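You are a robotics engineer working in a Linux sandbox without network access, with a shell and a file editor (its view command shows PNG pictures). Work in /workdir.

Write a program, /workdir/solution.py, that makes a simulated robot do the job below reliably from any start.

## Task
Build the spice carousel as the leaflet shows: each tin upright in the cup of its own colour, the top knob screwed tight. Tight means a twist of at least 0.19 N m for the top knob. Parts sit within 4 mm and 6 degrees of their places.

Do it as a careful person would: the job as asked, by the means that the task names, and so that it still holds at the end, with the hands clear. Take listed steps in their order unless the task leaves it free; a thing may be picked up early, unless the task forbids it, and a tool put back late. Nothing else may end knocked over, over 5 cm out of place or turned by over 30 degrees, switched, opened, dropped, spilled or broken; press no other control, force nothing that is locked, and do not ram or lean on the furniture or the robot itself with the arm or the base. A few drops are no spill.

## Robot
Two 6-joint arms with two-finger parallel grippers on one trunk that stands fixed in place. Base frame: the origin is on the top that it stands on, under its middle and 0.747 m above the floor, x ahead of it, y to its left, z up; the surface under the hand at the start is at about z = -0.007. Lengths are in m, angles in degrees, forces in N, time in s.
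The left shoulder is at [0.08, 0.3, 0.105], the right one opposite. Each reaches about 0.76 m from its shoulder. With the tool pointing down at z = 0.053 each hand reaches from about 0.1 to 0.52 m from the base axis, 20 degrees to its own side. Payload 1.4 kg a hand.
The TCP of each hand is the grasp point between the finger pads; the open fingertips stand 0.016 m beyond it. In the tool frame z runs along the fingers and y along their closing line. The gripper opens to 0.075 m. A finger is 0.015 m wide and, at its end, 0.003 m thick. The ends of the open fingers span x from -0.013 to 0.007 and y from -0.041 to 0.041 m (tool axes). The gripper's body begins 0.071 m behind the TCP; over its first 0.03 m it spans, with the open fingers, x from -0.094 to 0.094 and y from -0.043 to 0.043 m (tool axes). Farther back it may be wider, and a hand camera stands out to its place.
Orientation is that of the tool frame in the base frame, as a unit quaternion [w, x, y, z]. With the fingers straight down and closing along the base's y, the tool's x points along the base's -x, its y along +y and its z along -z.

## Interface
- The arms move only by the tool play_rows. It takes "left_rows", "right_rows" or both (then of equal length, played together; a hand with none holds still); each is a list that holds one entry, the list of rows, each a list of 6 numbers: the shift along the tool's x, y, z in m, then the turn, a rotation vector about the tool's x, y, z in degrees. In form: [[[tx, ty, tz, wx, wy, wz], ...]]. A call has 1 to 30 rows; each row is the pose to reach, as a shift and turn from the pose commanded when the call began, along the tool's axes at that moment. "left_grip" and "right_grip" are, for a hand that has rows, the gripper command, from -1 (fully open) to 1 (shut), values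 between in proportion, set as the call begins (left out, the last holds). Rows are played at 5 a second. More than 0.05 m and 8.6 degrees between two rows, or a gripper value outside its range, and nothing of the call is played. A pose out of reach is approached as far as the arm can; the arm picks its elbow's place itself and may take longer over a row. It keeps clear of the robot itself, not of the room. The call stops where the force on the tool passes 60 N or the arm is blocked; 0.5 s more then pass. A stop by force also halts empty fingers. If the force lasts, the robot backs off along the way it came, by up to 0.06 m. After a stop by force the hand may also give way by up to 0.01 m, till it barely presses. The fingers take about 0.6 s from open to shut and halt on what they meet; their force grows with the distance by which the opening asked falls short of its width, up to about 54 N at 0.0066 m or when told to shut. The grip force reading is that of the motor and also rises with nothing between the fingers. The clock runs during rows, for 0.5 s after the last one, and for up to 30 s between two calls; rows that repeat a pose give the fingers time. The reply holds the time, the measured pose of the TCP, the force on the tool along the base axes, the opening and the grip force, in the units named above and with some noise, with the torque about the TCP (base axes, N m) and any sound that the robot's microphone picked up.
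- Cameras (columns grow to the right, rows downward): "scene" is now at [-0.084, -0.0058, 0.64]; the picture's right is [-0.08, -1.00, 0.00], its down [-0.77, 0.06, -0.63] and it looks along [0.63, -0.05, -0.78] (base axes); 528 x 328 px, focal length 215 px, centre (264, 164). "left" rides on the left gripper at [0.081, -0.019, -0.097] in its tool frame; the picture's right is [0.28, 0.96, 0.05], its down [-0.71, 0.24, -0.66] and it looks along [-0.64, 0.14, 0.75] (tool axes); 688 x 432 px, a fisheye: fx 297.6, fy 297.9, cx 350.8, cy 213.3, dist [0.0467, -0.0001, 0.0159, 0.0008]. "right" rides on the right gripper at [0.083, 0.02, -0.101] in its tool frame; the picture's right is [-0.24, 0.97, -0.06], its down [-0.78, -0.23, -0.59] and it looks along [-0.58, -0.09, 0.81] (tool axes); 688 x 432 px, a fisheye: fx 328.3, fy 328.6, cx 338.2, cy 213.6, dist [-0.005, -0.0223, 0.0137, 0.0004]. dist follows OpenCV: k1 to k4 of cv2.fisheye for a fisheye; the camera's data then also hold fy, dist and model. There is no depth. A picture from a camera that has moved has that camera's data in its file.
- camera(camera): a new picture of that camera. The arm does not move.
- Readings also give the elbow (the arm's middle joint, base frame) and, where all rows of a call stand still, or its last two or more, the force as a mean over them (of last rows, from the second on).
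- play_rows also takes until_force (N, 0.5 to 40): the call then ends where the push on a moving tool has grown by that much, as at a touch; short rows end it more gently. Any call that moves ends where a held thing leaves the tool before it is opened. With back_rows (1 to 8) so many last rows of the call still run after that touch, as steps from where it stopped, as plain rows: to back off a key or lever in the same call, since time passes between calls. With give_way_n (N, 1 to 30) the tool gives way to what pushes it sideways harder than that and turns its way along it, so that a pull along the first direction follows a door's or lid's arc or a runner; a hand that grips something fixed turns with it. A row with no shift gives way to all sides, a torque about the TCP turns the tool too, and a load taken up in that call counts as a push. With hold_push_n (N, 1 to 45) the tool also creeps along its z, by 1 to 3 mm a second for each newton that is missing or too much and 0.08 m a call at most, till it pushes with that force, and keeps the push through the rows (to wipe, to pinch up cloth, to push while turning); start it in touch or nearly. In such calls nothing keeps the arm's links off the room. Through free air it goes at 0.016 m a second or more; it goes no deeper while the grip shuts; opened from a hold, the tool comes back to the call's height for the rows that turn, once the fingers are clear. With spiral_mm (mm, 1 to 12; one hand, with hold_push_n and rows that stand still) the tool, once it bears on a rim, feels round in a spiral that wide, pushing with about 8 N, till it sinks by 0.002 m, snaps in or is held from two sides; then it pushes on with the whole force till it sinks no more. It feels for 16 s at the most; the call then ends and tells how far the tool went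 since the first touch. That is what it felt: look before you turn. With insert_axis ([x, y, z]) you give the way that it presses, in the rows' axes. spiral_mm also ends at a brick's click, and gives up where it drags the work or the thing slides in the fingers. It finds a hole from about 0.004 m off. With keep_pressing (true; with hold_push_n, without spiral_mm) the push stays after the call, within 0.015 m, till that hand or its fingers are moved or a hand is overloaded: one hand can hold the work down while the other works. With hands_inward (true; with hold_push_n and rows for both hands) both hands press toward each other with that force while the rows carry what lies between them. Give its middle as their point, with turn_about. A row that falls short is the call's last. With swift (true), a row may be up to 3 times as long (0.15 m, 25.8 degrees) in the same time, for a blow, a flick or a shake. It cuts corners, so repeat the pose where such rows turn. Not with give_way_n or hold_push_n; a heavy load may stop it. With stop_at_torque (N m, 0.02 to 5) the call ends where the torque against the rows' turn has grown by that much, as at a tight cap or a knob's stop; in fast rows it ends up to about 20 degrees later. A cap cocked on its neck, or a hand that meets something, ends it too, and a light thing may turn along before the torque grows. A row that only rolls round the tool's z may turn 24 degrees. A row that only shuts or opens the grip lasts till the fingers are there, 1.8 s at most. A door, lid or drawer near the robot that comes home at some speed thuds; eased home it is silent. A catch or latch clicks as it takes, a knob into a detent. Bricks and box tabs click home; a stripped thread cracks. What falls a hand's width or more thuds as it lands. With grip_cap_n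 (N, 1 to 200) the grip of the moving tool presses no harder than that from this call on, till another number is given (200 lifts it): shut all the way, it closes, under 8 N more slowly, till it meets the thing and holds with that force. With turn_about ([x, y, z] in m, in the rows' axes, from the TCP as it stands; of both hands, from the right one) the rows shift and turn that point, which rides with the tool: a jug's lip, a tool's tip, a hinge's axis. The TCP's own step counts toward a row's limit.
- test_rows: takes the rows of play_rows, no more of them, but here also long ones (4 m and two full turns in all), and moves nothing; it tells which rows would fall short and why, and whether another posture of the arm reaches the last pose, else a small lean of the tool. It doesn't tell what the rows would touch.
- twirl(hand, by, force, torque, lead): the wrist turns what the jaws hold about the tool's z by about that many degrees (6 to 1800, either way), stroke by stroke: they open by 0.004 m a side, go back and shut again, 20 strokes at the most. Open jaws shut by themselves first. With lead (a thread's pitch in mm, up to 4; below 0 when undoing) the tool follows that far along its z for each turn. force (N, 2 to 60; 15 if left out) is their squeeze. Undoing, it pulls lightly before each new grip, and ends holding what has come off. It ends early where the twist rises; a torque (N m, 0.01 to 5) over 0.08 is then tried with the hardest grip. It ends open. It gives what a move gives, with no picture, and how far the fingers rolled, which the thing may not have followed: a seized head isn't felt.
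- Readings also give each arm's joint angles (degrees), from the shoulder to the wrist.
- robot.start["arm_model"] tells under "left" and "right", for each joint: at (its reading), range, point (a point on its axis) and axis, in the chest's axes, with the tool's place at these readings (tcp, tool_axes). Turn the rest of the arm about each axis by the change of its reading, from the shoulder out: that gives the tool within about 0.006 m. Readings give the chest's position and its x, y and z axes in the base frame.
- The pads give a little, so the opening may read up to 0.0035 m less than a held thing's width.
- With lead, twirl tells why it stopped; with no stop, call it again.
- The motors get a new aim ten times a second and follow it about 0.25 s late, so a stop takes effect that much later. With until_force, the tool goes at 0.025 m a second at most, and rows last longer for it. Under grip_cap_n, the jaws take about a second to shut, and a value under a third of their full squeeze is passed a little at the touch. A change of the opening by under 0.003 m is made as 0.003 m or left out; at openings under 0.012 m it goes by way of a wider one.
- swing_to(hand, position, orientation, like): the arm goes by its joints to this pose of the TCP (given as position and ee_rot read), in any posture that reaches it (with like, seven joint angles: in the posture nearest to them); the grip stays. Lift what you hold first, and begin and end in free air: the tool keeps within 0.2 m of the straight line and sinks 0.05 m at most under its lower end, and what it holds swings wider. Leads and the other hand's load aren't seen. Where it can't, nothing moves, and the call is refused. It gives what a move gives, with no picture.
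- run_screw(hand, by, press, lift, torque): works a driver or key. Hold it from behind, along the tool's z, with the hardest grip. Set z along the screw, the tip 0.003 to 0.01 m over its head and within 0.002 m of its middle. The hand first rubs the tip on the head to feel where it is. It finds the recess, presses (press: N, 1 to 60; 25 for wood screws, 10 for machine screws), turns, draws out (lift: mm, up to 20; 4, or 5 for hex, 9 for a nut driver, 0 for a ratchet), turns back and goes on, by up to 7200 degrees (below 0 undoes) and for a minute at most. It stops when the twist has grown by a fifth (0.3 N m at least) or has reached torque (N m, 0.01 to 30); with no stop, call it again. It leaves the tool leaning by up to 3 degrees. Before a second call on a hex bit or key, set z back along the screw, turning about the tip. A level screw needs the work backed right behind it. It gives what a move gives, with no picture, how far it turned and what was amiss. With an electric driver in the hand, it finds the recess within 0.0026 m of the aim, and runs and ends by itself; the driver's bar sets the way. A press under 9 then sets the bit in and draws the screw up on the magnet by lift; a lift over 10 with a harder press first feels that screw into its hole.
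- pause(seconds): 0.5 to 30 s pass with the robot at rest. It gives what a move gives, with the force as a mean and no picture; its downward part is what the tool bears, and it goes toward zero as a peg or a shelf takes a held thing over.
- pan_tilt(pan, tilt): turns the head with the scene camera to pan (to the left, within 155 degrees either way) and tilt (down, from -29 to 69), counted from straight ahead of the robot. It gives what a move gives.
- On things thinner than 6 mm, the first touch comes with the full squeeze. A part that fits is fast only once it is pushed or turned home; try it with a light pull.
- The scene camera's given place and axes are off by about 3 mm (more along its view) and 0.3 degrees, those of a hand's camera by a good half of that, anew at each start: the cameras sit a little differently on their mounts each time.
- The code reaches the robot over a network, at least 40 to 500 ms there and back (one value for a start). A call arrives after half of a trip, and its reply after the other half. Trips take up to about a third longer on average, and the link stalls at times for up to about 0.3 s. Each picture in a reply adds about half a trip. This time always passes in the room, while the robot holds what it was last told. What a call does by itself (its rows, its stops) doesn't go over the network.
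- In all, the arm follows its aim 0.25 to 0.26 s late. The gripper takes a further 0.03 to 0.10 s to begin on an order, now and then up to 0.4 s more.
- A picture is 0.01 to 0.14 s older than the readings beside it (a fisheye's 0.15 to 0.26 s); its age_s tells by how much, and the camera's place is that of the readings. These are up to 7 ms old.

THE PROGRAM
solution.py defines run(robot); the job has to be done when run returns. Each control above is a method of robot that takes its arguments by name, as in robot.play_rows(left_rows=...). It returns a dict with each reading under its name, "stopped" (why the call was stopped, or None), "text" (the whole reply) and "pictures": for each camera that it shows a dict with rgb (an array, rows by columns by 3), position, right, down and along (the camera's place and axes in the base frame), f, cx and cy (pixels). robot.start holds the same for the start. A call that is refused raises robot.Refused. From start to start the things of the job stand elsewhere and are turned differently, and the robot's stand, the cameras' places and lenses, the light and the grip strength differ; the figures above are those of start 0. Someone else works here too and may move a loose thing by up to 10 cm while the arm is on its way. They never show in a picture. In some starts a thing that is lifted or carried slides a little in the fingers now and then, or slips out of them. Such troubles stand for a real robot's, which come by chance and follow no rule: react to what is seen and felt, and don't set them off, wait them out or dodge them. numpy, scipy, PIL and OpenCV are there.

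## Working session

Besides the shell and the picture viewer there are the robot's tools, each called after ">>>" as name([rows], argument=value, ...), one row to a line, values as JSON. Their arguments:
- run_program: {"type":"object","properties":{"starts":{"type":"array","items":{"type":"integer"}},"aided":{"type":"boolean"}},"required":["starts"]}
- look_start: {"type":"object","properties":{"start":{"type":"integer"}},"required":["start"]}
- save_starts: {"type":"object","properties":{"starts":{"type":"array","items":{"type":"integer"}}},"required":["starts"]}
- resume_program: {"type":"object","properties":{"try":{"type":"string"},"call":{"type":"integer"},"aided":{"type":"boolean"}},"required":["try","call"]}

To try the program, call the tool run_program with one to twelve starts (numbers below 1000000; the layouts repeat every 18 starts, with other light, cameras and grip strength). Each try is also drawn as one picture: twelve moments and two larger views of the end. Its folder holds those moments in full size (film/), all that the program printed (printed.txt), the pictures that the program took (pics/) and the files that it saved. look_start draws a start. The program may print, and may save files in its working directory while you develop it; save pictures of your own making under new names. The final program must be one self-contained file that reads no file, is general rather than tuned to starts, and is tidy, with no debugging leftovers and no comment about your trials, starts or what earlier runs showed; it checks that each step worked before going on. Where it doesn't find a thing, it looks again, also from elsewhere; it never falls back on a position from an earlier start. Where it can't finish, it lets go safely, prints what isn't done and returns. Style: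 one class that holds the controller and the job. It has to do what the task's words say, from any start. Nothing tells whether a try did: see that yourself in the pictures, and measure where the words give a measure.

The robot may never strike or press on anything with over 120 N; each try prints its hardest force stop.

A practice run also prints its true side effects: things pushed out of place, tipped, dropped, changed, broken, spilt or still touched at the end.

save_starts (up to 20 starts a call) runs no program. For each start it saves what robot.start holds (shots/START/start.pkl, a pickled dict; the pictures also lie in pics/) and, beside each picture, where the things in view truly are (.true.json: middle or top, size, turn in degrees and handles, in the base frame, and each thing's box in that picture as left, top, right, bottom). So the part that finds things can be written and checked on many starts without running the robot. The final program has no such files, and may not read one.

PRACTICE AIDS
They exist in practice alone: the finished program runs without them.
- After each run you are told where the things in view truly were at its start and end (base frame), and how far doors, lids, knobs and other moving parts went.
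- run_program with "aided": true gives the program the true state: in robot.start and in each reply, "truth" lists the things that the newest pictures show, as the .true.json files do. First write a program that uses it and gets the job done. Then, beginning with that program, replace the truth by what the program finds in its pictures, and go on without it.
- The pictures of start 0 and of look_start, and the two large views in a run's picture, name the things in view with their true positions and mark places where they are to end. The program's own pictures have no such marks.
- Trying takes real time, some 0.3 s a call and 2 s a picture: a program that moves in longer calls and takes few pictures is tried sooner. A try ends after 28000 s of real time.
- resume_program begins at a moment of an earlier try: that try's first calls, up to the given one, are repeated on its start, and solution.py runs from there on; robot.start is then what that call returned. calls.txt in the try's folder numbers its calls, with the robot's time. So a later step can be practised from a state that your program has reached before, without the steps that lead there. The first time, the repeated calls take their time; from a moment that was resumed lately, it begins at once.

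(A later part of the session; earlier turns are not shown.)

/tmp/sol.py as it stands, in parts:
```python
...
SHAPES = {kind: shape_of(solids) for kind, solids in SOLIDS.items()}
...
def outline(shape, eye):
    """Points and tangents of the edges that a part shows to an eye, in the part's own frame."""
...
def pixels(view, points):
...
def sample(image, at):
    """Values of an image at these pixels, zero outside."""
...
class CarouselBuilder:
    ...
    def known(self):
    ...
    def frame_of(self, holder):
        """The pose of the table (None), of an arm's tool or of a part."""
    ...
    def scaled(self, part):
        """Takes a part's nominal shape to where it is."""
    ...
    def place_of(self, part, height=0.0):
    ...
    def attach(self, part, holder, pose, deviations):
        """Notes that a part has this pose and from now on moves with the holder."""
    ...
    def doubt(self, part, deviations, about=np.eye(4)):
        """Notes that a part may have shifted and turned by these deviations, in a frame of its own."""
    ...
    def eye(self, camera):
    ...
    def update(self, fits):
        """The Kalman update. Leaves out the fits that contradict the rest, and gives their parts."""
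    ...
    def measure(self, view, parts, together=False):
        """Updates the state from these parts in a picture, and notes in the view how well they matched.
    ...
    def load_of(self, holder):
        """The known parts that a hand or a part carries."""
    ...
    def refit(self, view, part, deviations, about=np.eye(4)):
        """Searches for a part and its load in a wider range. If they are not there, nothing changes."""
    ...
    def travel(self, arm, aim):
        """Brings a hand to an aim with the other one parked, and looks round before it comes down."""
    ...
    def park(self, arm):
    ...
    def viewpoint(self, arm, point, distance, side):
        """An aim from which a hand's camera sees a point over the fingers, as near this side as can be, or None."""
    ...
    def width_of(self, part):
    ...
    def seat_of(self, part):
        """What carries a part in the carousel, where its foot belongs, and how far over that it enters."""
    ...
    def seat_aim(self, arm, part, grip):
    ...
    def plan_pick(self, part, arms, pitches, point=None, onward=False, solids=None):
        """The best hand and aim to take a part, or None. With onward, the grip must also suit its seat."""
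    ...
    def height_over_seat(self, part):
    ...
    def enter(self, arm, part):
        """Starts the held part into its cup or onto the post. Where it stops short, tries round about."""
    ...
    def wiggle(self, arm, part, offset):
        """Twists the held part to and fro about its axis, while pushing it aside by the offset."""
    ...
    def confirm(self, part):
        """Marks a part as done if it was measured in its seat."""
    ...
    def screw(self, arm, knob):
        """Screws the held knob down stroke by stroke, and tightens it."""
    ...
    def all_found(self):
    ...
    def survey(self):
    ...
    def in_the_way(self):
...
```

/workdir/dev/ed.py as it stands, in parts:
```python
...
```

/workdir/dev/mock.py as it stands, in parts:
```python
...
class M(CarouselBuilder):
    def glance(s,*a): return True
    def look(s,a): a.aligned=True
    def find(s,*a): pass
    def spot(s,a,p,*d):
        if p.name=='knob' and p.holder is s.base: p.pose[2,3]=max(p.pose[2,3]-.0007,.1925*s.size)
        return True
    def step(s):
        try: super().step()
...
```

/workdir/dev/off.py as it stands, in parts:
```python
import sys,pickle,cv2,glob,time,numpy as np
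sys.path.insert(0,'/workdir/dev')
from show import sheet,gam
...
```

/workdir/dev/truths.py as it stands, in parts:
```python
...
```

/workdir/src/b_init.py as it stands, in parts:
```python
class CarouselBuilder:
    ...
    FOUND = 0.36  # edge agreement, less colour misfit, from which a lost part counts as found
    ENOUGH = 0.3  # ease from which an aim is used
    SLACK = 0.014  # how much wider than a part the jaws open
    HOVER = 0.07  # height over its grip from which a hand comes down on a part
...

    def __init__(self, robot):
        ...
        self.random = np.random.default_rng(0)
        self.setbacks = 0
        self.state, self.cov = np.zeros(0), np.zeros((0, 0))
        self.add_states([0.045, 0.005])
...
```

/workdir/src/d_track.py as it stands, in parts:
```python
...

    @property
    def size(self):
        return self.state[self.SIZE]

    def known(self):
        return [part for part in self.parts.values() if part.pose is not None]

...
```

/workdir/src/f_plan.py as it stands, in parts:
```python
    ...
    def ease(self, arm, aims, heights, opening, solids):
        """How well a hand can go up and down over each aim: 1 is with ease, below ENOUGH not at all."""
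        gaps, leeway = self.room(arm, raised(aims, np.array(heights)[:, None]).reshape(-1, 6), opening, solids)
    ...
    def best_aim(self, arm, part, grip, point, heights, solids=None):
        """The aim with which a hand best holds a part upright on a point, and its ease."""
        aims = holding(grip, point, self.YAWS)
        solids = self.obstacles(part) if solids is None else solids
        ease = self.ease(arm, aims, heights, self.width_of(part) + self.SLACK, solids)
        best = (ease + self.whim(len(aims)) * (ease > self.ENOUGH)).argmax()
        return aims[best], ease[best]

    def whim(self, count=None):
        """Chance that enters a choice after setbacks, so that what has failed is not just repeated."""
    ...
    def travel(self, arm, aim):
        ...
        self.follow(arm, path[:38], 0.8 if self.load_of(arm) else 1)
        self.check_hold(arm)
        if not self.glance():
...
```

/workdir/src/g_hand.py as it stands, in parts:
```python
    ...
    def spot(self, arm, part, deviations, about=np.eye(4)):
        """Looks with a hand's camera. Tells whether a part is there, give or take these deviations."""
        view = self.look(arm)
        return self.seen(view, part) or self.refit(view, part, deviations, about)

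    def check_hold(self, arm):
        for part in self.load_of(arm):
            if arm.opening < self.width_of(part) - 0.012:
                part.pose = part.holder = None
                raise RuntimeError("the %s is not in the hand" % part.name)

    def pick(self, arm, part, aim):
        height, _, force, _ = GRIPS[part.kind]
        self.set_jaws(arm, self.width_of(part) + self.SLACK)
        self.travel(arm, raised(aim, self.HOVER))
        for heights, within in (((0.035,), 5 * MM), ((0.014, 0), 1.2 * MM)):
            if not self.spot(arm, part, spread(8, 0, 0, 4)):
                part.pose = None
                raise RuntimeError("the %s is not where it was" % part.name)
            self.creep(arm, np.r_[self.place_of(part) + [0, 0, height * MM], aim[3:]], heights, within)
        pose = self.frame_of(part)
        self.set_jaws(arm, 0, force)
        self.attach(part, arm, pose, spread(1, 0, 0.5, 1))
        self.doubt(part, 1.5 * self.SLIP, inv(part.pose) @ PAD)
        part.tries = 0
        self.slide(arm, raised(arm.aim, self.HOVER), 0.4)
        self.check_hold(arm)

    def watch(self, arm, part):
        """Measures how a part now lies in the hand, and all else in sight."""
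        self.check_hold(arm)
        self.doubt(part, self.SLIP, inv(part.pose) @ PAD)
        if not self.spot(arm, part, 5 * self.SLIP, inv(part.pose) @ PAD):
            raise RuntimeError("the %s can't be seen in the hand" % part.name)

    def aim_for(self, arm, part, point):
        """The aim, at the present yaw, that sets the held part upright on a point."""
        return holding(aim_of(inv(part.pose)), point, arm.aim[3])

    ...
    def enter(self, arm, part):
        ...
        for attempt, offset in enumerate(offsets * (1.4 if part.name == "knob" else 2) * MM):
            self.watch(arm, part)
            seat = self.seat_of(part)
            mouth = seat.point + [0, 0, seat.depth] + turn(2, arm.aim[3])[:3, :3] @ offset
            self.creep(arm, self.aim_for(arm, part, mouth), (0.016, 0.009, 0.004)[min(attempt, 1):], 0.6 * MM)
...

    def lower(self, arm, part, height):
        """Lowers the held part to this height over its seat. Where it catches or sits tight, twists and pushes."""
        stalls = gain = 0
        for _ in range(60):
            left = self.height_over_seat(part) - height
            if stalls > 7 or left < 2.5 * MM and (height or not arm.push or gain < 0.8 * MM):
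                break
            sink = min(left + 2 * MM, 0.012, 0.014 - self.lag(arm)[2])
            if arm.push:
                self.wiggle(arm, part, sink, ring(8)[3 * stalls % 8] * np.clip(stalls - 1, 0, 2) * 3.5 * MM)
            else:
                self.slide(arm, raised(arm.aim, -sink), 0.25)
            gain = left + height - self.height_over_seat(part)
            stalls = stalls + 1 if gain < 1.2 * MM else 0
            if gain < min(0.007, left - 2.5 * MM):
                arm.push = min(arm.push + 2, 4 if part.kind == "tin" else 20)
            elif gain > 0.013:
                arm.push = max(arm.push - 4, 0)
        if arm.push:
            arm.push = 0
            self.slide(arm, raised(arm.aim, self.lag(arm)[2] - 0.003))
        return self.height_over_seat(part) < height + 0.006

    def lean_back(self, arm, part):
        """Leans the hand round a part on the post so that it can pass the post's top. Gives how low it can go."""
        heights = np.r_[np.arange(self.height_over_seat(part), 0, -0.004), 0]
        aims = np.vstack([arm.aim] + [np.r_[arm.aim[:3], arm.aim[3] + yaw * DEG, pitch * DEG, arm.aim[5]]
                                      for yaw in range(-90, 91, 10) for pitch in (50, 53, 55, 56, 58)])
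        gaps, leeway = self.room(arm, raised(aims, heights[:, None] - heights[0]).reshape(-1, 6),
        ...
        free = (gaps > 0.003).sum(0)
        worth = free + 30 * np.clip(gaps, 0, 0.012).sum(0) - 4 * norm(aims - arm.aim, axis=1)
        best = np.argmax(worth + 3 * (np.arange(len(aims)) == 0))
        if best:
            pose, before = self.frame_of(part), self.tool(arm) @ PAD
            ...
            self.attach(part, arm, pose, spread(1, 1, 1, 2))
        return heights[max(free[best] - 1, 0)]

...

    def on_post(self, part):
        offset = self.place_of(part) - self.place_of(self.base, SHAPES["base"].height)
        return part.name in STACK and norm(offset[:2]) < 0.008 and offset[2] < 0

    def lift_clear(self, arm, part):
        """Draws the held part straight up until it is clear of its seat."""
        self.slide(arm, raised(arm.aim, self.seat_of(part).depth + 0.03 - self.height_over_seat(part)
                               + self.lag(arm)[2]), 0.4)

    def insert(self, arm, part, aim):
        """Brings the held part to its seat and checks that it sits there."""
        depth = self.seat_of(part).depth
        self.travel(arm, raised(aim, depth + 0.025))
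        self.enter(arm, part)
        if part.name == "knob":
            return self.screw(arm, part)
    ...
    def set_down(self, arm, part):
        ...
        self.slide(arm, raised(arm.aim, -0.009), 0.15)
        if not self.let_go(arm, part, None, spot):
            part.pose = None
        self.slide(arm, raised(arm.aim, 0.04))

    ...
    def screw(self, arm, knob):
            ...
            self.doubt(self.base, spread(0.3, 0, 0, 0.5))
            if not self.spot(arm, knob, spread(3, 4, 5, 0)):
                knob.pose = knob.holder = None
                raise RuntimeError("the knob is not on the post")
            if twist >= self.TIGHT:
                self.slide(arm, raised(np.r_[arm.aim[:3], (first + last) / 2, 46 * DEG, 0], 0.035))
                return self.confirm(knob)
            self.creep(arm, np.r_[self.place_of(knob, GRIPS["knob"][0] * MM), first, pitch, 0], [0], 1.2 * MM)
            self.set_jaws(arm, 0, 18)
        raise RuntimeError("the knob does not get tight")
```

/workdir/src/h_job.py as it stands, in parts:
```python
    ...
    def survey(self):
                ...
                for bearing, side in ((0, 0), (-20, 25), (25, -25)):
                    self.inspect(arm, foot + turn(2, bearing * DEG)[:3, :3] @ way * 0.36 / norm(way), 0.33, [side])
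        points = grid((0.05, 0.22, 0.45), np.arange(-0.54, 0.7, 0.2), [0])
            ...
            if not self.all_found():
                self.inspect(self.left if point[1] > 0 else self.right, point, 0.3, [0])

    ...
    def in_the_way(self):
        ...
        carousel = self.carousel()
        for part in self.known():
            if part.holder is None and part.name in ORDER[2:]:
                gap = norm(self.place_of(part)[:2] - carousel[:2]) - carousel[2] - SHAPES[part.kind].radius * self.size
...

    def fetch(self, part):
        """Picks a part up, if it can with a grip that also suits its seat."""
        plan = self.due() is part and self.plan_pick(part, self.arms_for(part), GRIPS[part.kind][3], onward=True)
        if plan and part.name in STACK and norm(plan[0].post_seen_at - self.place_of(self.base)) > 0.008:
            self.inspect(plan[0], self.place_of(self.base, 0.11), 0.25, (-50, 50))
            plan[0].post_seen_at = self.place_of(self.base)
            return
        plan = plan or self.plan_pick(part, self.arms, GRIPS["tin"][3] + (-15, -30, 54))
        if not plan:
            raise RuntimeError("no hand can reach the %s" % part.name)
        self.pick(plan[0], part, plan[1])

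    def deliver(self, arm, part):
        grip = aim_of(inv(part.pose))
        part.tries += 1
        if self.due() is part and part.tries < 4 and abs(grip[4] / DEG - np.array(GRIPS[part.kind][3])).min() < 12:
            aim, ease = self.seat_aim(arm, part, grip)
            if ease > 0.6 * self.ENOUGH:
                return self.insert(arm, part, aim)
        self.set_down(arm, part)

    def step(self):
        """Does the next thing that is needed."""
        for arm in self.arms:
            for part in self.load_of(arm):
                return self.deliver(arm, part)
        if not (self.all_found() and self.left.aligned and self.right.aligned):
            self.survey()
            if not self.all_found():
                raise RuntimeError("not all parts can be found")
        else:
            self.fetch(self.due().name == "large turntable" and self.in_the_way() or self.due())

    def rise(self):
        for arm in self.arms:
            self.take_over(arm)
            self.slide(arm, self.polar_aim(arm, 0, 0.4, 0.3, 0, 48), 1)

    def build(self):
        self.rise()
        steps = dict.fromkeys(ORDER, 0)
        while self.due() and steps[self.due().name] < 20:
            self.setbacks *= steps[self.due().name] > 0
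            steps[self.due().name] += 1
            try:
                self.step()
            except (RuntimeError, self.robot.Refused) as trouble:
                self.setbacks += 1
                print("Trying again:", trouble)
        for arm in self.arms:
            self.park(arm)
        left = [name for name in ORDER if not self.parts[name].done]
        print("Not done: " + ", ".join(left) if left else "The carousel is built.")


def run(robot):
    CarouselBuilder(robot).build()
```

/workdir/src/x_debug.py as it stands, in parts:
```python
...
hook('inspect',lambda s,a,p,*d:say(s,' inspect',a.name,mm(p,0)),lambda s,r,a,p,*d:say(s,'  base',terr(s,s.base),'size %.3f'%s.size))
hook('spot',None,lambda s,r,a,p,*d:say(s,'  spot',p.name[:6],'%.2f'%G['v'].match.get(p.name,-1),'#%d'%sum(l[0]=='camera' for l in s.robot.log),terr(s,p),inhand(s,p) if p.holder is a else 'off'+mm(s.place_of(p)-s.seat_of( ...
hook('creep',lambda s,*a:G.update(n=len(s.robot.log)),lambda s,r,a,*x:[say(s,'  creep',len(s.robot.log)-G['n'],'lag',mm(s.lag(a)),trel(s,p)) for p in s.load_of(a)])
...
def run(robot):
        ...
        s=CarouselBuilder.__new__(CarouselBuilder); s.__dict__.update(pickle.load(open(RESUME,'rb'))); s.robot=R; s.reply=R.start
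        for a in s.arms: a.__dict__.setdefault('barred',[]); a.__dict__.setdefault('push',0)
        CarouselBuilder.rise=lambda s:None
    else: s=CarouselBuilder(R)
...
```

```bash
cd /workdir && d=$(ls -d runs/0*_start67 | tail -1); echo $d; python - $d <<'E'
import sys,re
t=open(sys.argv[1]+'/out.txt').read()
t=re.sub(r' *\d+ +\d+ +wiggle (\d+)\n',r'~\1 ',t); print(re.sub(' +',' ',t)[:9000])
E
```

```text
runs/031_start67
 0 0 STEP ball race size 0.925 cpu 0
 0 0 pick left ball race (219 284 13)(50 44 0)
 5 124 spot ball r 0.84 #2 E(0.4 1.2 -0.1)t0 
 7 127 spot ball r 0.85 #3 E(0.3 1.1 0.2)t0 
 11 135 held w (-1.0) lag (-1.6 -0.6 -5.1)
 11 135 STEP ball race size 0.925 cpu 1
 11 135 insert left ball race (337 191 29)(-20 44 -0)
 15 142 spot ball r 0.76 #5 E(1.7 1.1 0.7)t1 (-1 -0 12)(-0 44 -0)
 20 149 creep 5 lag (0.3 -0.2 -0.1) TRUE(0.0 -1.0)t0
 21 151 h (164.8) depth (7.6) lag (0.1 0.0 1.3) F [0.0, -0.1, -1.6] (336 189 181)t0 (336 189 89)t0
 22 152 h (159.8) depth (12.6) lag (0.2 0.7 8.4) F [-1.2, 1.5, 3.9] (336 189 176)t1 (336 189 89)t0
~2 23 158 h (154.5) depth (17.9) lag (-0.2 0.4 8.7) F [-0.4, 0.8, 3.7] (336 189 172)t1 (336 189 89)t0
~4 24 164 h (149.6) depth (22.8) lag (-0.2 0.5 9.1) F [-1.4, 1.4, 6.5] (336 189 167)t1 (336 189 89)t0
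~6 25 170 h (143.3) depth (29.2) lag (0.0 0.5 7.6) F [-3.2, 2.1, 8.2] (336 189 161)t1 (336 189 89)t0
~8 26 176 h (134.7) depth (37.7) lag (-0.3 0.9 5.4) F [-1.8, 0.4, 8.6] (337 189 153)t0 (336 189 89)t0
~8 27 182 h (125.7) depth (46.7) lag (-0.1 0.6 5.0) F [-2.5, 2.0, 8.4] (337 189 144)t0 (336 189 89)t0
~8 28 188 h (118.9) depth (53.6) lag (-0.3 0.5 3.5) F [-1.3, 0.9, 8.0] (337 189 137)t0 (336 189 89)t0
 29 189 h (119.9) depth (52.5) lag (0.5 0.5 4.1) F [-1.6, 0.7, 2.0] (337 189 137)t0 (336 189 89)t0
 33 196 lean (337 191 145)(-20 55 -0) (3.9)
 33 196 h (119.5) depth (52.9) lag (0.4 1.1 3.7) F [-4.1, 0.6, 2.4] (337 189 137)t0 (336 189 89)t0
 34 198 h (119.7) depth (52.7) lag (1.7 0.6 14.1) F [-5.9, 2.6, 6.1] (338 189 137)t1 (337 189 90)t1
~2 35 204 h (115.9) depth (56.5) lag (0.4 -3.4 10.2) F [-7.1, 1.9, 6.2] (337 185 134)t2 (336 185 89)t0
~4 36 210 h (109.6) depth (62.8) lag (0.4 -3.9 7.7) F [-4.2, 1.6, 7.5] (337 185 130)t2 (337 185 89)t0
~6 37 216 h (103.7) depth (68.7) lag (0.3 -3.3 8.2) F [-2.1, 0.3, 7.9] (337 185 125)t1 (337 185 89)t0
~8 38 221 h (96.1) depth (76.3) lag (0.2 -3.6 6.4) F [-2.0, 1.2, 8.2] (337 185 118)t1 (337 185 89)t0
~8 39 227 h (88.6) depth (83.8) lag (0.3 -3.3 6.5) F [-4.2, 1.2, 11.4] (337 185 111)t1 (337 185 89)t0
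~8 40 232 h (81.4) depth (91.1) lag (0.4 -3.7 6.8) F [-1.5, 1.5, 8.5] (337 185 103)t1 (337 185 89)t0
~8 41 238 h (73.9) depth (98.5) lag (1.2 -2.7 6.6) F [-1.8, 0.1, 8.9] (337 185 96)t1 (337 185 89)t0
~8 42 244 h (67.3) depth (105.1) lag (1.7 -2.9 7.4) F [-0.4, 0.3, 7.0] (337 185 88)t1 (337 185 89)t0
~10 43 249 h (55.2) depth (117.2) lag (1.0 -3.3 1.9) F [0.2, -0.1, 8.8] (337 185 78)t2 (337 185 89)t0
~10 44 255 h (44.5) depth (127.9) lag (0.7 -3.4 3.2) F [0.8, -0.3, 6.9] (337 185 68)t2 (337 185 89)t0
~10 45 260 h (34.0) depth (138.5) lag (1.8 -4.0 3.5) F [0.3, -1.3, 7.4] (337 185 58)t3 (337 185 89)t0
~10 46 266 h (24.9) depth (147.6) lag (2.1 -3.8 4.9) F [1.4, -1.2, 8.0] (337 185 49)t3 (337 185 89)t0
~10 47 271 h (15.3) depth (157.2) lag (2.1 -4.1 4.4) F [-0.2, 0.7, 11.3] (337 185 39)t3 (337 185 89)t0
~10 48 277 h (4.8) depth (167.6) lag (1.8 -3.4 3.6) F [-0.6, 0.8, 9.7] (337 185 30)t3 (337 185 89)t0
 49 279 h (9.8) depth (162.6) lag (4.1 -4.0 7.9) F [-0.6, -1.6, -0.9] (337 185 30)t3 (337 185 89)t0
 52 282 together left ball race True 0.60
 52 282 spot ball r 0.60 #6 E(4.6 0.7 -2.1)t3 off(2.8 -4.9 10.9)7.7
Trying again: the ball race does not sit right
 54 287 STEP ball race size 0.924 cpu 3
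 54 287 pick left ball race (341 186 41)(70 -30 0)
Trying again: there is no free way for the left hand
END real 224 sim 289 cpu 3
```

```bash
cd /workdir && cat > /tmp/e2.py <<'E'
import sys; sys.path.insert(0,'/workdir/dev')
from ed import *
fn('spot','''
    def spot(self, view, part, deviations, about=np.eye(4)):
        """Tells whether a picture shows a part where it should be, give or take these deviations."""
        return self.seen(view, part) or self.refit(view, part, deviations, about)

    def spot_seat(self, view, part):
        """Follows a part's seat if the base has slid or the turntable has spun. Tells whether it is still there."""
        holder = self.seat_of(part).holder
        missing = holder in view.missing
        if holder.name not in view.match or self.spot(view, holder, spread(5 * (holder is self.base), 0, 0, 12)):
            return True
        return self.refit(view, self.base, spread(10, 0, 0, 8)) or not missing

    def spot_seated(self, view, part):
        """Tells whether a picture shows a part anywhere on the post, or in or on its cup."""
        self.spot_seat(view, part)
        return self.spot(view, part, spread(5, 8, 7, 0) if part.kind == "tin" else spread(1, 8, 2, 8)) or (
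            part.kind != "tin" and self.refit(view, part, spread(0, 60, 1, 8)))

    def leave_in_seat(self, part):
        """Notes that a part is no longer held, and has sunk into its seat or stuck on the way."""
        seat, pose = self.seat_of(part), self.frame_of(part)
        aside, high = norm(pose[:2, 3] - seat.point[:2]) / MM, abs(pose[2, 3] - seat.point[2]) / MM
        self.attach(part, seat.holder, shift(seat.point) @ turn(2, np.arctan2(pose[1, 0], pose[0, 0])),
                    spread(2 if part.kind == "tin" else 0.5, 2 + high, 2, 4))
        self.doubt(self.base, spread(0.5 + 0.7 * aside, 0, 0, 0))
        self.doubt(seat.holder, spread(0, 0, 0, aside))
''')
fn('check_hold','''
    def check_hold(self, arm):
        for part in self.load_of(arm):
            if arm.opening < self.width_of(part) - 0.011:
                if part is self.due() and norm(self.place_of(part)[:2] - self.seat_of(part).point[:2]) < 0.012:
                    self.leave_in_seat(part)
                else:
                    part.pose = part.holder = None
                self.set_jaws(arm, self.width_of(part) + 0.01)
                raise RuntimeError("the %s is not in the hand" % part.name)

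    def grip_aim(self, part, aim):
        """The aim, turned like this one, that has a part between the pads."""
        return np.r_[self.place_of(part, GRIPS[part.kind][0] * MM / self.size), aim[3:]]

    def grasp(self, arm, part):
        """Comes down the last bit on a part and takes hold of it."""
        self.creep(arm, self.grip_aim(part, arm.aim), (0.014, 0), 1.2 * MM)
        if norm(self.lag(arm)) > 6 * MM:
            raise RuntimeError("the hand can't get to the %s" % part.name)
        pose = self.frame_of(part)
        self.set_jaws(arm, 0, GRIPS[part.kind][2])
        self.attach(part, arm, pose, spread(1, 0, 0.5 + norm(pose[:2, 2]) / DEG, 1))
        self.doubt(part, 1.5 * self.SLIP, inv(part.pose) @ PAD)
        part.tries = 0
        self.check_hold(arm)
''')
fn('pick','''
    def pick(self, arm, part, aim):
        self.set_jaws(arm, self.width_of(part) + self.SLACK)
        self.travel(arm, raised(aim, self.HOVER))
        for far in (True, False):
            view = self.look(arm)
            plain = part.name in view.match if far else part in view.missing
            if plain and not self.spot(view, part, spread(8, 0, 0, 4)):
                part.pose = part.holder = None
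                raise RuntimeError("the %s is not where it was" % part.name)
            if far:
                self.creep(arm, self.grip_aim(part, aim), [0.035], 5 * MM)
        self.grasp(arm, part)
        if not self.on_post(part):
            self.slide(arm, raised(arm.aim, self.HOVER), 0.4)
''')
fn('watch','''
    def watch(self, arm, part):
        """Measures how a part now lies in the hand, and all else in sight."""
        self.check_hold(arm)
        self.doubt(part, self.SLIP, inv(part.pose) @ PAD)
        view = self.look(arm)
        if not self.spot(view, part, 5 * self.SLIP, inv(part.pose) @ PAD):
            raise RuntimeError("the %s can't be seen in the hand" % part.name)
        return view
''')
sub('''            self.watch(arm, part)
            seat = self.seat_of(part)
            mouth''','''            if not self.spot_seat(self.watch(arm, part), part):
                raise RuntimeError("the seat of the %s is not where it was" % part.name)
            seat = self.seat_of(part)
            mouth''')
fn('lower','''
    def lower(self, arm, part, height):
        """Lowers the held part to this height over its seat. Where it catches or sits tight, twists and pushes."""
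        stalls = gain = 0
        for _ in range(60):
            before = self.height_over_seat(part)
            left = before + self.FLEX * arm.push - height
            pressing_home = arm.push and not height and gain > MM
            if stalls > 7 or left < (-4 if pressing_home else 2.5) * MM:
                break
            side = np.array(self.reply[arm.name + "_ft_force"][:2])
            arm.aim = arm.aim + np.r_[side / (norm(side) + 0.1) * np.clip(norm(side) - 3, 0, 1.5) * MM, 0, 0, 0, 0]
            if arm.push:
                sink = np.clip(min(gain, left), 0, 0.012) + 3 * MM - self.lag(arm)[2]
                self.wiggle(arm, part, sink, ring(8)[3 * stalls % 8] * np.clip(stalls - 1, 0, 2) * 3.5 * MM)
            else:
                self.slide(arm, raised(arm.aim, -min(left + 2 * MM, 0.009, 0.012 - self.lag(arm)[2])), 0.25)
            gain = before - self.height_over_seat(part)
            stalls = stalls + 1 if gain < 1.5 * MM else 0
            if gain < min(0.008 if arm.push else 0.005, left - 2.5 * MM):
                arm.push = min(arm.push + 3, 6 if part.kind == "tin" else 21)
            elif gain > 0.015:
                arm.push = max(arm.push - 3, 0)
        if arm.push:
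            arm.push, rebound = 0, self.FLEX * arm.push
            self.slide(arm, raised(arm.aim, self.lag(arm)[2] + rebound - 2 * MM))
        return stalls <= 7
''')
fn('let_go','''
    def let_go(self, arm, part):
        """Opens the hand, draws back a little and looks."""
        self.set_jaws(arm, self.width_of(part) + 0.01)
        self.slide(arm, raised(arm.aim, 0.032), 0.3)
        return self.look(arm)
''')
fn('on_post','''
    def on_post(self, part):
        """Whether a part is so far down the post, or the knob on its thread, that it may not come off freely."""
        seat = self.seat_of(part)
        offset = self.place_of(part) - seat.point - [0, 0, seat.depth]
        return part.name in STACK and norm(offset[:2]) < 0.012 and offset[2] < (-2.5 if part.name == "knob" else -16) * MM

    def sits_right(self, part):
        pose = self.frame_of(part)
        return norm(pose[:3, 3] - self.seat_of(part).point) < 3.3 * MM and norm(pose[:2, 2]) < 5 * DEG
''')
fn('lift_clear','''
    def bring_home(self, arm, part):
        """Takes the held part down into its seat, lets go and sees whether it sits right."""
        if part.name == "knob":
            return self.screw(arm, part)
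        seat = self.seat_of(part)
        height = max(seat.depth - 0.05, 0)
        if not self.lower(arm, part, height) and not self.on_post(part):
            self.wiggle(arm, part, -0.018, np.zeros(3))
            self.slide(arm, raised(arm.aim, 0.025), 0.3)
            raise RuntimeError("the %s catches on its way down" % part.name)
        upper = arm.aim
        for again in range(3):
            if again:
                self.grasp(arm, part)
            self.lower(arm, part, self.lean_back(arm, part) if height and not again else 0)
            self.leave_in_seat(part)
            seen = self.spot_seated(self.let_go(arm, part), part)
            part.done = seen and self.sits_right(part)
            if part.done or not seen or part.kind == "tin":
                break
        if arm.aim[2] < upper[2]:
            self.slide(arm, raised(arm.aim, upper[2] - arm.aim[2]), 0.6)
        self.slide(arm, raised(upper, max(seat.point[2] + seat.depth + 0.032, arm.aim[2] + 0.008) - upper[2]), 0.6)
''')
fn('insert','''
    def insert(self, arm, part, aim):
        self.travel(arm, raised(aim, self.seat_of(part).depth + 0.025))
        self.enter(arm, part)
        self.bring_home(arm, part)
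''')
fn('confirm','@@')
sub('''@@
''','')
sub('''        if not self.let_go(arm, part, None, spot):
            part.pose = None
''','''        self.attach(part, None, shift(spot) @ turn(2, np.arctan2(*self.frame_of(part)[1::-1, 0])), spread(2, 0, 0, 3))
        if not self.spot(self.let_go(arm, part), part, spread(6, 0, 0, 8)):
            part.pose = None
''')
sub('''            if not self.spot(arm, knob, spread(3, 4, 5, 0)):
                knob.pose = knob.holder = None
                raise RuntimeError("the knob is not on the post")
            if twist >= self.TIGHT:
                self.slide(arm, raised(np.r_[arm.aim[:3], (first + last) / 2, 46 * DEG, 0], 0.035))
                return self.confirm(knob)
            self.creep(arm, np.r_[self.place_of(knob, GRIPS["knob"][0] * MM), first, pitch, 0], [0], 1.2 * MM)
            self.set_jaws(arm, 0, 18)
''','''            view = self.look(arm)
            if view.match.get(knob.name, 0) < self.MATCH / 2 and not self.refit(view, knob, spread(3, 4, 5, 0)):
                raise RuntimeError("the knob can't be seen on the post")
            if twist >= self.TIGHT:
                self.tight = True
                return self.slide(arm, raised(np.r_[arm.aim[:3], (first + last) / 2, 46 * DEG, 0], 0.035))
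            self.creep(arm, np.r_[self.place_of(knob, GRIPS["knob"][0] * MM), first, pitch, 0], [0], 1.2 * MM)
            self.set_jaws(arm, 0, 18)
''')
sub('''        self.setbacks = 0
''','''        self.setbacks, self.tight = 0, False
''')
sub('''    ENOUGH = 0.3  # ease from which an aim is used
''','''    FLEX = 0.5 * MM  # how far each newton of push bends a hand up beyond its readings
''')
sub('''    def whim(self, count=None):''','''    @property
    def enough(self):
        """The ease from which an aim is used. After setbacks, narrower places are tried."""
        return 0.3 / (1 + 0.5 * self.setbacks)

    def whim(self, count=None):''')
sub('''aims = holding(grip, point, self.YAWS)''','''aims = holding(grip, point, self.YAWS + self.whim())''')
sub('''1 is with ease, below ENOUGH not at all''','''1 is with ease, 0 not at all''')
fn('inspect','''
    def inspect(self, arm, point, distance, side):
        """Looks at a point with a hand's camera from this side (degrees). Gives the picture, or None."""
        aim = self.viewpoint(arm, point, distance, side)
        if aim is None:
            return None
        self.travel(arm, aim)
        view = self.look(arm)
        if arm.aligned:
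            self.find(view)
        return view
''')
sub("0.33, [side])","0.33, side)")
sub("point, 0.3, [0])","point, 0.3, 0)")
sub('''        for part in self.known():
            if part.holder is None and part.name in ORDER[2:]:''','''        for part in self.known():
            if part.holder is None and part.name in ORDER[2:] and self.due().name == "large turntable":''')
fn('fetch','''
    def fetch(self, part):
        """Picks a part up, if it can with a grip that also suits its seat."""
        plan = self.due() is part and self.plan_pick(part, self.arms_for(part), GRIPS[part.kind][3], onward=True)
        if plan and part.name in STACK and norm(plan[0].post_seen_at - self.place_of(self.base)) > 0.008:
            for side in (-50, 50):
                self.inspect(plan[0], self.place_of(self.base, 0.11), 0.25, side)
            plan[0].post_seen_at = self.place_of(self.base)
            return
        pitches = (50, 54, 56) if self.on_post(part) else GRIPS["tin"][3] + (-10, -20, -30, -38, 54)
        plan = plan or self.plan_pick(part, self.arms, pitches)
        if not plan:
            raise RuntimeError("no hand can reach the %s" % part.name)
        self.pick(plan[0], part, plan[1])

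    def review(self, part):
        """Looks from all sides at a part that was let go on the carousel, and takes it anew unless it sits right."""
        self.doubt(part, spread(part.kind == "tin", 2, 2, 2))
        sightings = 0
        for arm in sorted(self.arms, key=lambda arm: arm.parked):
            for side in (-40, 40, 0):
                if sightings < 2:
                    view = self.inspect(arm, self.place_of(part), 0.22, side)
                    sightings += bool(view and self.spot_seated(view, part))
        part.done = sightings > 0 and self.sits_right(part) and (self.tight or part.name != "knob")
        if not sightings:
            part.pose = part.holder = None
        elif not part.done:
            self.fetch(part)
''')
fn('deliver','''
    def deliver(self, arm, part):
        """Brings the held part to its seat, or sets it down if it is not due or the grip does not serve."""
        self.check_hold(arm)
        if self.on_post(part):
            return self.bring_home(arm, part)
        grip = aim_of(inv(part.pose))
        part.tries += 1
        serves = part.tries < 4 and abs(grip[4] / DEG - np.array(GRIPS[part.kind][3])).min() < 12
        if serves and self.due() is part and not self.in_the_way():
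            aim, ease = self.seat_aim(arm, part, grip)
            if ease > 0.6 * self.enough:
                return self.insert(arm, part, aim)
        self.set_down(arm, part)
''')
fn('step','''
    def step(self):
        """Does the next thing that is needed."""
        due = self.due()
        for arm in self.arms:
            for part in self.load_of(arm):
                return self.deliver(arm, part)
        if due.holder:
            self.review(due)
        elif self.all_found() and self.left.aligned and self.right.aligned:
            self.fetch(self.in_the_way() or due)
        else:
            self.survey()
            if not self.all_found():
                if due.pose is None and due.tries:
                    self.attach(due, self.seat_of(due).holder, shift(self.seat_of(due).point), np.zeros(6))
                raise RuntimeError("not all parts can be found")

    def withdraw(self):
        """Sets down what is held and takes the hands out of the way."""
        for arm in self.arms:
            self.check_hold(arm)
            for part in self.load_of(arm):
                if self.on_post(part):
                    self.leave_in_seat(part)
                    self.let_go(arm, part)
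                else:
                    self.set_down(arm, part)
            self.park(arm)

    def attempt(self, action):
        try:
            action()
        except (RuntimeError, self.robot.Refused) as trouble:
            self.setbacks += 1
            print("Trying again:", trouble)
''')
fn('build','''
    def build(self):
        self.rise()
        for part in (self.parts[name] for name in ORDER):
            self.setbacks = 0
            for _ in range(30):
                if self.due() is part:
                    self.attempt(self.step)
        for _ in range(6):
            self.attempt(self.withdraw)
        left = [name for name in ORDER if not self.parts[name].done]
        print("Not done: " + ", ".join(left) if left else "The carousel is built.")
''')
sub('''hook('spot',None,lambda s,r,a,p,*d:say(s,'  spot',p.name[:6],'%.2f'%G['v'].match.get(p.name,-1),'#%d'%sum(l[0]=='camera' for l in s.robot.log),terr(s,p),inhand(s,p) if p.holder is a else''','''hook('review',lambda s,p:say(s,' review',p.name))
hook('spot',None,lambda s,r,a,p,*d:(r and (p.done or p is s.base)) or say(s,'  spot',p.name[:6],'%.2f'%G['v'].match.get(p.name,-1),'#%d'%sum(l[0]=='camera' for l in s.robot.log),terr(s,p),inhand(s,p) if p.holder is a.camera else''')
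sub('''a.__dict__.setdefault('push',0)
''','''a.__dict__.setdefault('push',0); s.__dict__.setdefault('tight',False)
''')
E
python /tmp/e2.py && sed -i 's/self\.ENOUGH/self.enough/g' src/*.py && grep -n ENOUGH src/*.py; cd dev; python - <<'E'
s=open('mock.py').read()
s=s.replace("    def look(s,a): a.aligned=True\n","""    def look(s,a):
        a.aligned=True; p=s.parts['knob']
        if p.holder is s.base: p.pose[2,3]=max(p.pose[2,3]-.0007,.1925*s.size)
        return SimpleNamespace(match=dict.fromkeys(s.parts,1),missing=[])
""")
a=s.index("    def spot(");b=s.index("    def step(")
s=s[:a]+s[b:]
open('mock.py','w').write(s)
E
export OMP_NUM_THREADS=1; python mock.py 0 0 | cut -c1-420
```

```text
0 [38. 19.] 10s sim 1169 548 cumL22* ginL12* smaL12* ['']
1 [28. 17.] 10s sim 1233 546 balL44>58:3 garR30* ['']
2 [33. 16.] 12s sim 1219 549 turL12* spaR52>52:0 ginR12* ['']
3 [23. 17.] 10s sim 1199 528 balL32>55:2 garR12* spaR46>46:0 ['']
4 [30. 12.] 12s sim 1281 558 balR44>56:0 cinR12* sumR12* colL-10* ['']
5 [18.  9.] 11s sim 1230 541 spaR46>46:0 knoR12* ['']
6 [29. 18.] 12s sim 1165 528 knoR12* ['']
7 [23. 16.] 11s sim 1194 564 ginL12* colL0* knoR12* ['']
8 [32. 22.] 12s sim 1042 510 colL0* ['']
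9 [26. 21.] 12s sim 1192 551 knoL12* colR30* ['']
10 [17.  2.] 15s sim 1149 513 balL44>58:2 spaR46>46:0 smaR42>42:0 colR34 ['']
11 [27. 12.] 11s sim 1181 529 colR40 knoR12* ['']
12 [29. 13.] 10s sim 1243 555 balR44>58:0 colL12* spaR46>46:0 knoR22* ['']
13 [34. 19.] 9s sim 1091 501 smaL12* ['']
14 [28. 16.] 13s sim 1267 571 balR44>58:4 garL12* colL38* knoR22* ['']
15 [24. 35.] 17s sim 1068 508 sumR12* ['']
16 [31. 18.] 10s sim 1107 507 knoR22* ['']
17 [17. 12.] 13s sim 1078 508 spaR46>46:0 colR40 knoR38 ['']
```

```bash
cd /workdir && cat > /tmp/e3.py <<'E'
import sys; sys.path.insert(0,'/workdir/dev')
from ed import *
sub('''        worth = free + 30 * np.clip(gaps, 0, 0.012).sum(0) - 4 * norm(aims - arm.aim, axis=1)
        best = np.argmax(worth + 3 * (np.arange(len(aims)) == 0))
''','''        best = np.argmax(free + 200 * np.clip(gaps[-1], 0.003, 0.007) - 3 * norm(aims - arm.aim, axis=1))
''')
sub('''np.arange(self.height_over_seat(part), 0, -0.004), 0]''','''np.arange(self.height_over_seat(part), 0.005, -0.004), 0]''')
sub('''        return heights[max(free[best] - 1, 0)]''','''        return heights[min(free[best], len(heights) - 1)]''')
E
python /tmp/e3.py; grep "spot knob" runs/024_start59/out.txt | cut -c1-110 | sed -n '1,40p' | awk '{print $1,$5,$6,$7,$8,$9,$10,$11,$12}' | tr '\n' ';'; cat dev/w.py | head -20
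```

```text
615 0.73 #128 E(-4.8 5.0 6.0)t0   ;617 0.68 #129 E(-4.8 5.0 6.0)t0   ;625 0.68 #131 E(-2.9 4.7 3.2)t1 (-2 0 25)(-0;635 0.63 #132 E(-3.0 4.0 4.0)t0 off(-0.9 0.2 6.2)2.0;-0.02 knob 0.55 #133 E(-3.0 4.0 3.8)t0 off(-0.8 -0.1;-0.04 knob 0.51 #134 E(-3.0 3.9 4.3)t0 off(-0.7 -0.2;-0.01 knob 0.58 #135 E(-2.8 3.7 4.0)t0 off(-0.7 -0.3;-0.01 knob 0.49 #136 E(-2.7 3.6 3.7)t0 off(-0.7 -0.4;-0.04 knob 0.47 #137 E(-2.8 3.7 4.4)t0 off(-0.6 -0.5;-0.04 knob 0.46 #138 E(-2.6 3.3 3.9)t0 off(-0.6 -0.5;-0.05 knob 0.50 #139 E(-2.5 3.4 3.7)t0 off(-0.6 -0.5;-0.04 knob 0.45 #140 E(-2.5 3.4 4.2)t0 off(-0.6 -0.6;0.0 knob 0.52 #141 E(-2.3 3.4 3.9)t0 off(-0.5 -0.6;-0.01 knob 0.55 #142 E(-2.0 3.3 3.5)t0 off(-0.5 -0.6;-0.01 knob 0.52 #143 E(-2.4 3.4 4.2)t0 off(-0.5 -0.8;708 0.40 #144 E(-2.4 3.2 4.2)t0 off(-0.5 -0.8 2.5)6.0;# w.py run state-call cam-call[,cam-call..] [k] [crop] : draw model over picture
from off import *
run=sys.argv[1].replace('_','_start'); R=Replay(run); ims=[]
k=float(sys.argv[4]) if len(sys.argv)>4 else 2
for i in sys.argv[3].split(','):
    b=CarouselBuilder.__new__(CarouselBuilder); b.__dict__.update(pickle.load(open(R.d+'/st%04d.pkl'%int(sys.argv[2]),'rb'))); b.robot=R
    v=R.view(b,int(i)); b.measure(v,b.known()); print({k:round(float(m),2) for k,m in v.match.items()})
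    im=draw(b,v,k,balls=bool(os.environ.get('BALLS')))
    if len(sys.argv)>5: x0,y0,x1,y1=[int(float(x)*k) for x in sys.argv[5].split(',')]; im=im[y0:y1,x0:x1]
    ims.append(im)
sheet(ims,max(1,min(len(ims),1400//ims[0].shape[1])))
```

```bash
cd /workdir && grep "spot knob" runs/024_start59/out.txt | sed 's/.*off//' | tail -13 | tr '\n' ' '; grep -h "spot knob" runs/023_start19/out.txt | sed 's/.*knob//; s/#.*off//' | tr '\n' ' '; cd dev; python v.py 024_59 131 133 138 144 230,90,490,340,1.3; cat rep.py
```

```text
(-0.9 0.2 6.2)2.0 (-0.8 -0.1 6.0)3.7 (-0.7 -0.2 5.6)4.1 (-0.7 -0.3 5.2)4.1 (-0.7 -0.4 4.9)4.5 (-0.6 -0.5 4.8)5.3 (-0.6 -0.5 4.2)4.6 (-0.6 -0.5 4.0)4.9 (-0.6 -0.6 3.5)4.9 (-0.5 -0.6 3.2)5.0 (-0.5 -0.6 2.9)5.1 (-0.5 -0.8 2.5)6.0 (-0.5 -0.8 2.5)6.0  0.68 #53 E(-6.0 -0.4 5.2)t0   0.59 #54 E(-6.0 -0.4 5.3)t0   0.49 #56 E(-8.7 -1.4 2.8)t0 (-1 -0 22)(-0 31 0)  0.58 (0.7 -0.2 12.0)1.9  0.65 (0.7 -0.2 11.8)2.0  0.61 (0.6 -0.3 11.5)1.9  0.63 (0.6 -0.3 11.2)2.0  0.63 (0.6 -0.3 10.8)1.9  0.55 (0.5 -0.3 10.7)2.0  0.59 (0.4 -0.3 10.2)1.9  0.60 (0.4 -0.3 9.9)1.9  0.58 (0.4 -0.2 9.6)1.8  0.54 (0.4 -0.2 9.3)1.9  0.58 (0.4 -0.2 9.0)1.7  0.58 (0.4 -0.3 8.6)1.9  0.59 (0.4 -0.3 8.4)1.9  0.65 (0.5 -0.3 8.1)2.0  0.60 (0.4 -0.3 7.6)1.9  0.61 (0.4 -0.3 7.4)1.9  0.59 (0.4 -0.3 7.1)1.9  0.60 (0.4 -0.3 6.7)2.0  0.59 (0.4 -0.3 6.4)1.9  0.62 (0.4 -0.3 6.1)2.1  0.62 (0.4 -0.3 5.8)2.3  0.56 (0.3 -0.3 5.5)2.3  0.58 (0.2 -0.3 5.1)2.2  0.54 (0.1 -0.4 4.8)2.2  0.61 (0.1 -0.4 4.6)1.9  0.58 (-0.0 -0.5 4.3)1.6  0.53 (-0.1 -0.5 4.0)1.4  0.51 (-0.0 -0.4 4.2)1.4 # replay the estimator on logged runs; print relative errors (along, across, z) of held part vs seat
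from off import *
from dims import scale_of
HT={'base':.2045,'knob':.034,'ball race':.012,'collar':.012,'spacer':.056,'small turntable':.056,'large turntable':.036}
def replay(chain,cb=None,init=None):
    b=None;TT={};out=[]
    for seg in chain.split('+'):
        run,_,upto=seg.partition(':'); R=Replay(run.replace('_','_start'))
        if b is None: b=CarouselBuilder(R);s0=b.s0=scale_of(R.truth(0));ns=0;init and init(b)
        b.robot=R
        for i,(n,k,r) in enumerate(R.log[:int(upto or 99999)+1]):
            for t in r.get('truth') or []: TT[short(t['name'])]=t
            if n=='play_rows':
                for a in b.arms:
                    g=k.get(a.name+'_grip');L=b.load_of(a);tip=(b.tool(a)@PAD)[:3,3]
                    if g==1 and not L and not b.parts['knob'].done:
                        p=min(b.known(),key=lambda p:norm(b.place_of(p,GRIPS[p.kind][0]*MM)-tip) if p.kind in GRIPS else 9);f=b.frame_of(p);b.read(r);b.attach(p,a,f,spread(1.5,1,1,1))
                    elif g is not None and g<1 and L:
                        p=L[0];se=b.seat_of(p);near=norm((b.place_of(p)-se.point)[:2])<.01
                        sp=(TT[p.name]['yaw']+(30 if 'large' in p.name else 45))*DEG if p.name in CUPS else 0
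                        b.attach(p,se.holder if near else None,shift(se.point if near and p.name!='knob' else b.place_of(p)*[1,1,near])@turn(2,sp),spread(2,2*near,2*near,3));p.done=near;b.doubt(b.base,spread(.5*near,0,0,0))
                b.read(r)
            elif n=='camera':
                R.i=i
                if k['camera']=='scene': b.glance();continue
                if b.parts['knob'].done: continue
                a=getattr(b,k['camera']);L=b.load_of(a);T={short(t['name']) for t in r.get('truth') or []}
                if not L: v=b.look(a);a.aligned and not b.all_found() and b.find(v);cb and cb(b,v,None,i);continue
                p=L[0];b.doubt(p,spread(1,1,1.5,.5));v=b.look(a);b.seen(v,p) or b.refit(v,p,spread(5,6,10,2));se=b.seat_of(p);h=se.holder;cb and cb(b,v,p,i)
                if norm((b.place_of(p)-se.point)[:2])<.02 and p.name in T and h.name in TT:
                    c=np.array(TT[h.name]['centre']);e=b.place_of(h,HT[h.name]/2)
                    if p.kind=='tin': d=cup_places(h.name)[p.name]*MM*[1,1,0];c=c+turn(2,(TT[h.name]['yaw']+(30 if h.name[0]=='l' else 45))*DEG)[:3,:3]@d*s0;e=np.r_[se.point[:2],e[2]]
                    err=(b.place_of(p,HT.get(p.name,.055)/2)-e)-(TT[p.name]['centre']-c)
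                    out.append((p.name,turn(2,-aim_of(b.tool(a))[3])[:3,:3]@err*1000,v.match.get(p.name,0),b.size/s0))
    return b,out
def report(ch):
    b,out=replay(ch);s=ch[:9]+' '
    for n in ORDER:
        o=[x for x in out if x[0]==n]
        if o: s+='%s(%.1f %.1f %.1f)'%(n[:3],*np.mean([x[1] for x in o],0))+(' m%.2f s%.3f '%o[0][2:] if n in CUPS else ' ')
    return s,out
if __name__=='__main__':
    from multiprocessing import Pool
    A=[]
    for s,o in Pool(2).map(report,sys.argv[1:]):
        os.environ.get('Q') or print(s)
        A+=[('tin' if n in TINS else n,np.mean([x[1] for x in o if x[0]==n],0),[x[3] for x in o if x[0]==n][0]) for n in {x[0] for x in o}]
    if len(sys.argv)>2:
      for k in GRIPS: E=np.array([np.r_[e,100*z-100] for n,e,z in A if n==k]);len(E) and print(k[:6],len(E),'mean',E.mean(0).round(1),'sd',E.std(0).round(1))
```

View /workdir/pics/a.png

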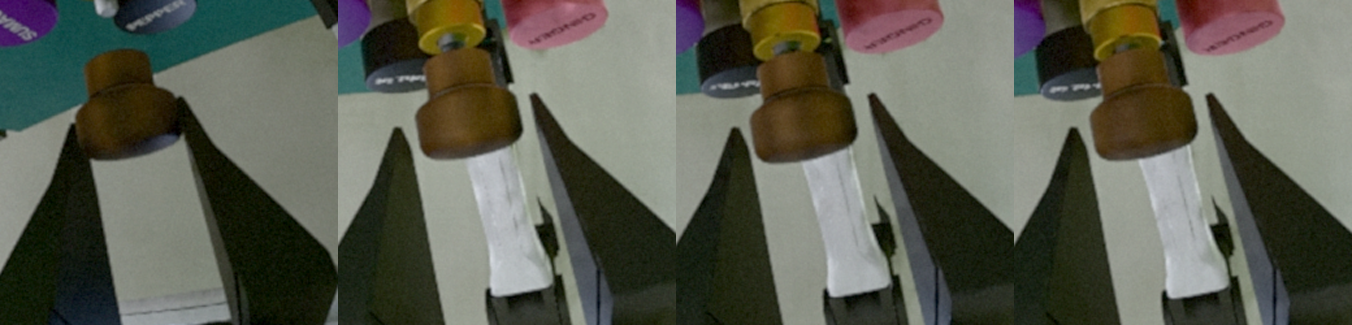

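```bash
cd /workdir/dev && cat > kn.py <<'E'
from off import *
import copy
def views():
  out=[]
  for run in ('024_start59','023_start19'):
    R=Replay(run); st=sorted(glob.glob(R.d+'/st*.pkl'))
    for f in st:
        d=pickle.load(open(f,'rb'))
        if d['parts']['knob'].holder is not None and d['parts']['knob'].holder.name in('left','right'): break
    n0=int(f[-8:-4]); b=CarouselBuilder.__new__(CarouselBuilder); b.__dict__.update(d); b.robot=R; b.random=np.random.default_rng(0); k=b.parts['knob']
    C=[i for i in R.cams if i>n0 and R.log[i][1]['camera']!='scene'][1:13 if '59' in run else 29]
    b.attach(k,b.base,shift(b.seat_of(k).point+[0,0,.008]),spread(.3,4,0,0))
    for i in C:
        v=R.view(b,i); b.doubt(k,spread(0,.7,0,0)); b.doubt(b.base,spread(.3,0,0,.5)); b.measure(v,b.known())
        out.append((v,b.scaled(k),b.size,b.height_over_seat(k),v.match.get('knob',0)))
  return out
if __name__=='__main__':
  V=views(); print([(round(h*1000,1),round(float(m),2)) for _,_,_,h,m in V]); ims=[]
  for v,P,s,h,m in [V[i] for i in (0,9,13,-1)]:
    e=(inv(P)@v.pose)[:3,3]; u=np.r_[-e[1],e[0],0]/norm(e[:2]); print((e*1000).round())
    G=grid(np.arange(42,-16,-.125),np.arange(-22,22,.125)); pts=(G[:,1:]*u+G[:,:1]*[0,0,1])*MM
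    im=gam(sample(v.rgb,pixels(v,moved(P,pts))).reshape(464,352,3),.55).copy()
    Q=outline(SHAPES['knob'],e)[0]; n=np.r_[e[:2],0]/norm(e[:2]); Q=e+(Q-e)*((e@n)/((e-Q)@n))[:,None]
    for q in Q: cv2.circle(im,(int((q@u*1000+22)*8),int((42-q[2]*1000)*8)),1,(0,255,255),-1)
    ims.append(im)
  sheet(ims,4)
E
OMP_NUM_THREADS=1 python kn.py | sed 's/np.float64//g'
```

```text
[((6.7), 0.64), ((6.2), 0.62), ((5.7), 0.62), ((5.4), 0.64), ((4.9), 0.58), ((4.6), 0.55), ((4.1), 0.57), ((3.9), 0.58), ((3.4), 0.54), ((3.0), 0.59), ((2.6), 0.63), ((2.2), 0.59), ((9.2), 0.58), ((9.0), 0.61), ((8.6), 0.59), ((8.3), 0.61), ((7.9), 0.6), ((7.8), 0.56), ((7.3), 0.61), ((7.1), 0.59), ((6.8), 0.6), ((6.4), 0.56), ((6.2), 0.51), ((5.8), 0.63), ((5.5), 0.59), ((5.2), 0.59), ((4.8), 0.56), ((4.5), 0.62), ((4.2), 0.63), ((3.9), 0.6), ((3.5), 0.57), ((3.3), 0.61), ((3.0), 0.6), ((2.6), 0.61), ((2.1), 0.55), ((1.8), 0.51), ((1.5), 0.55), ((1.2), 0.58), ((0.9), 0.54), ((1.2), 0.53)]
[  61. -120.   55.]
[  60. -120.   54.]
[-112.  -39.   75.]
[-118.    5.   75.]
```

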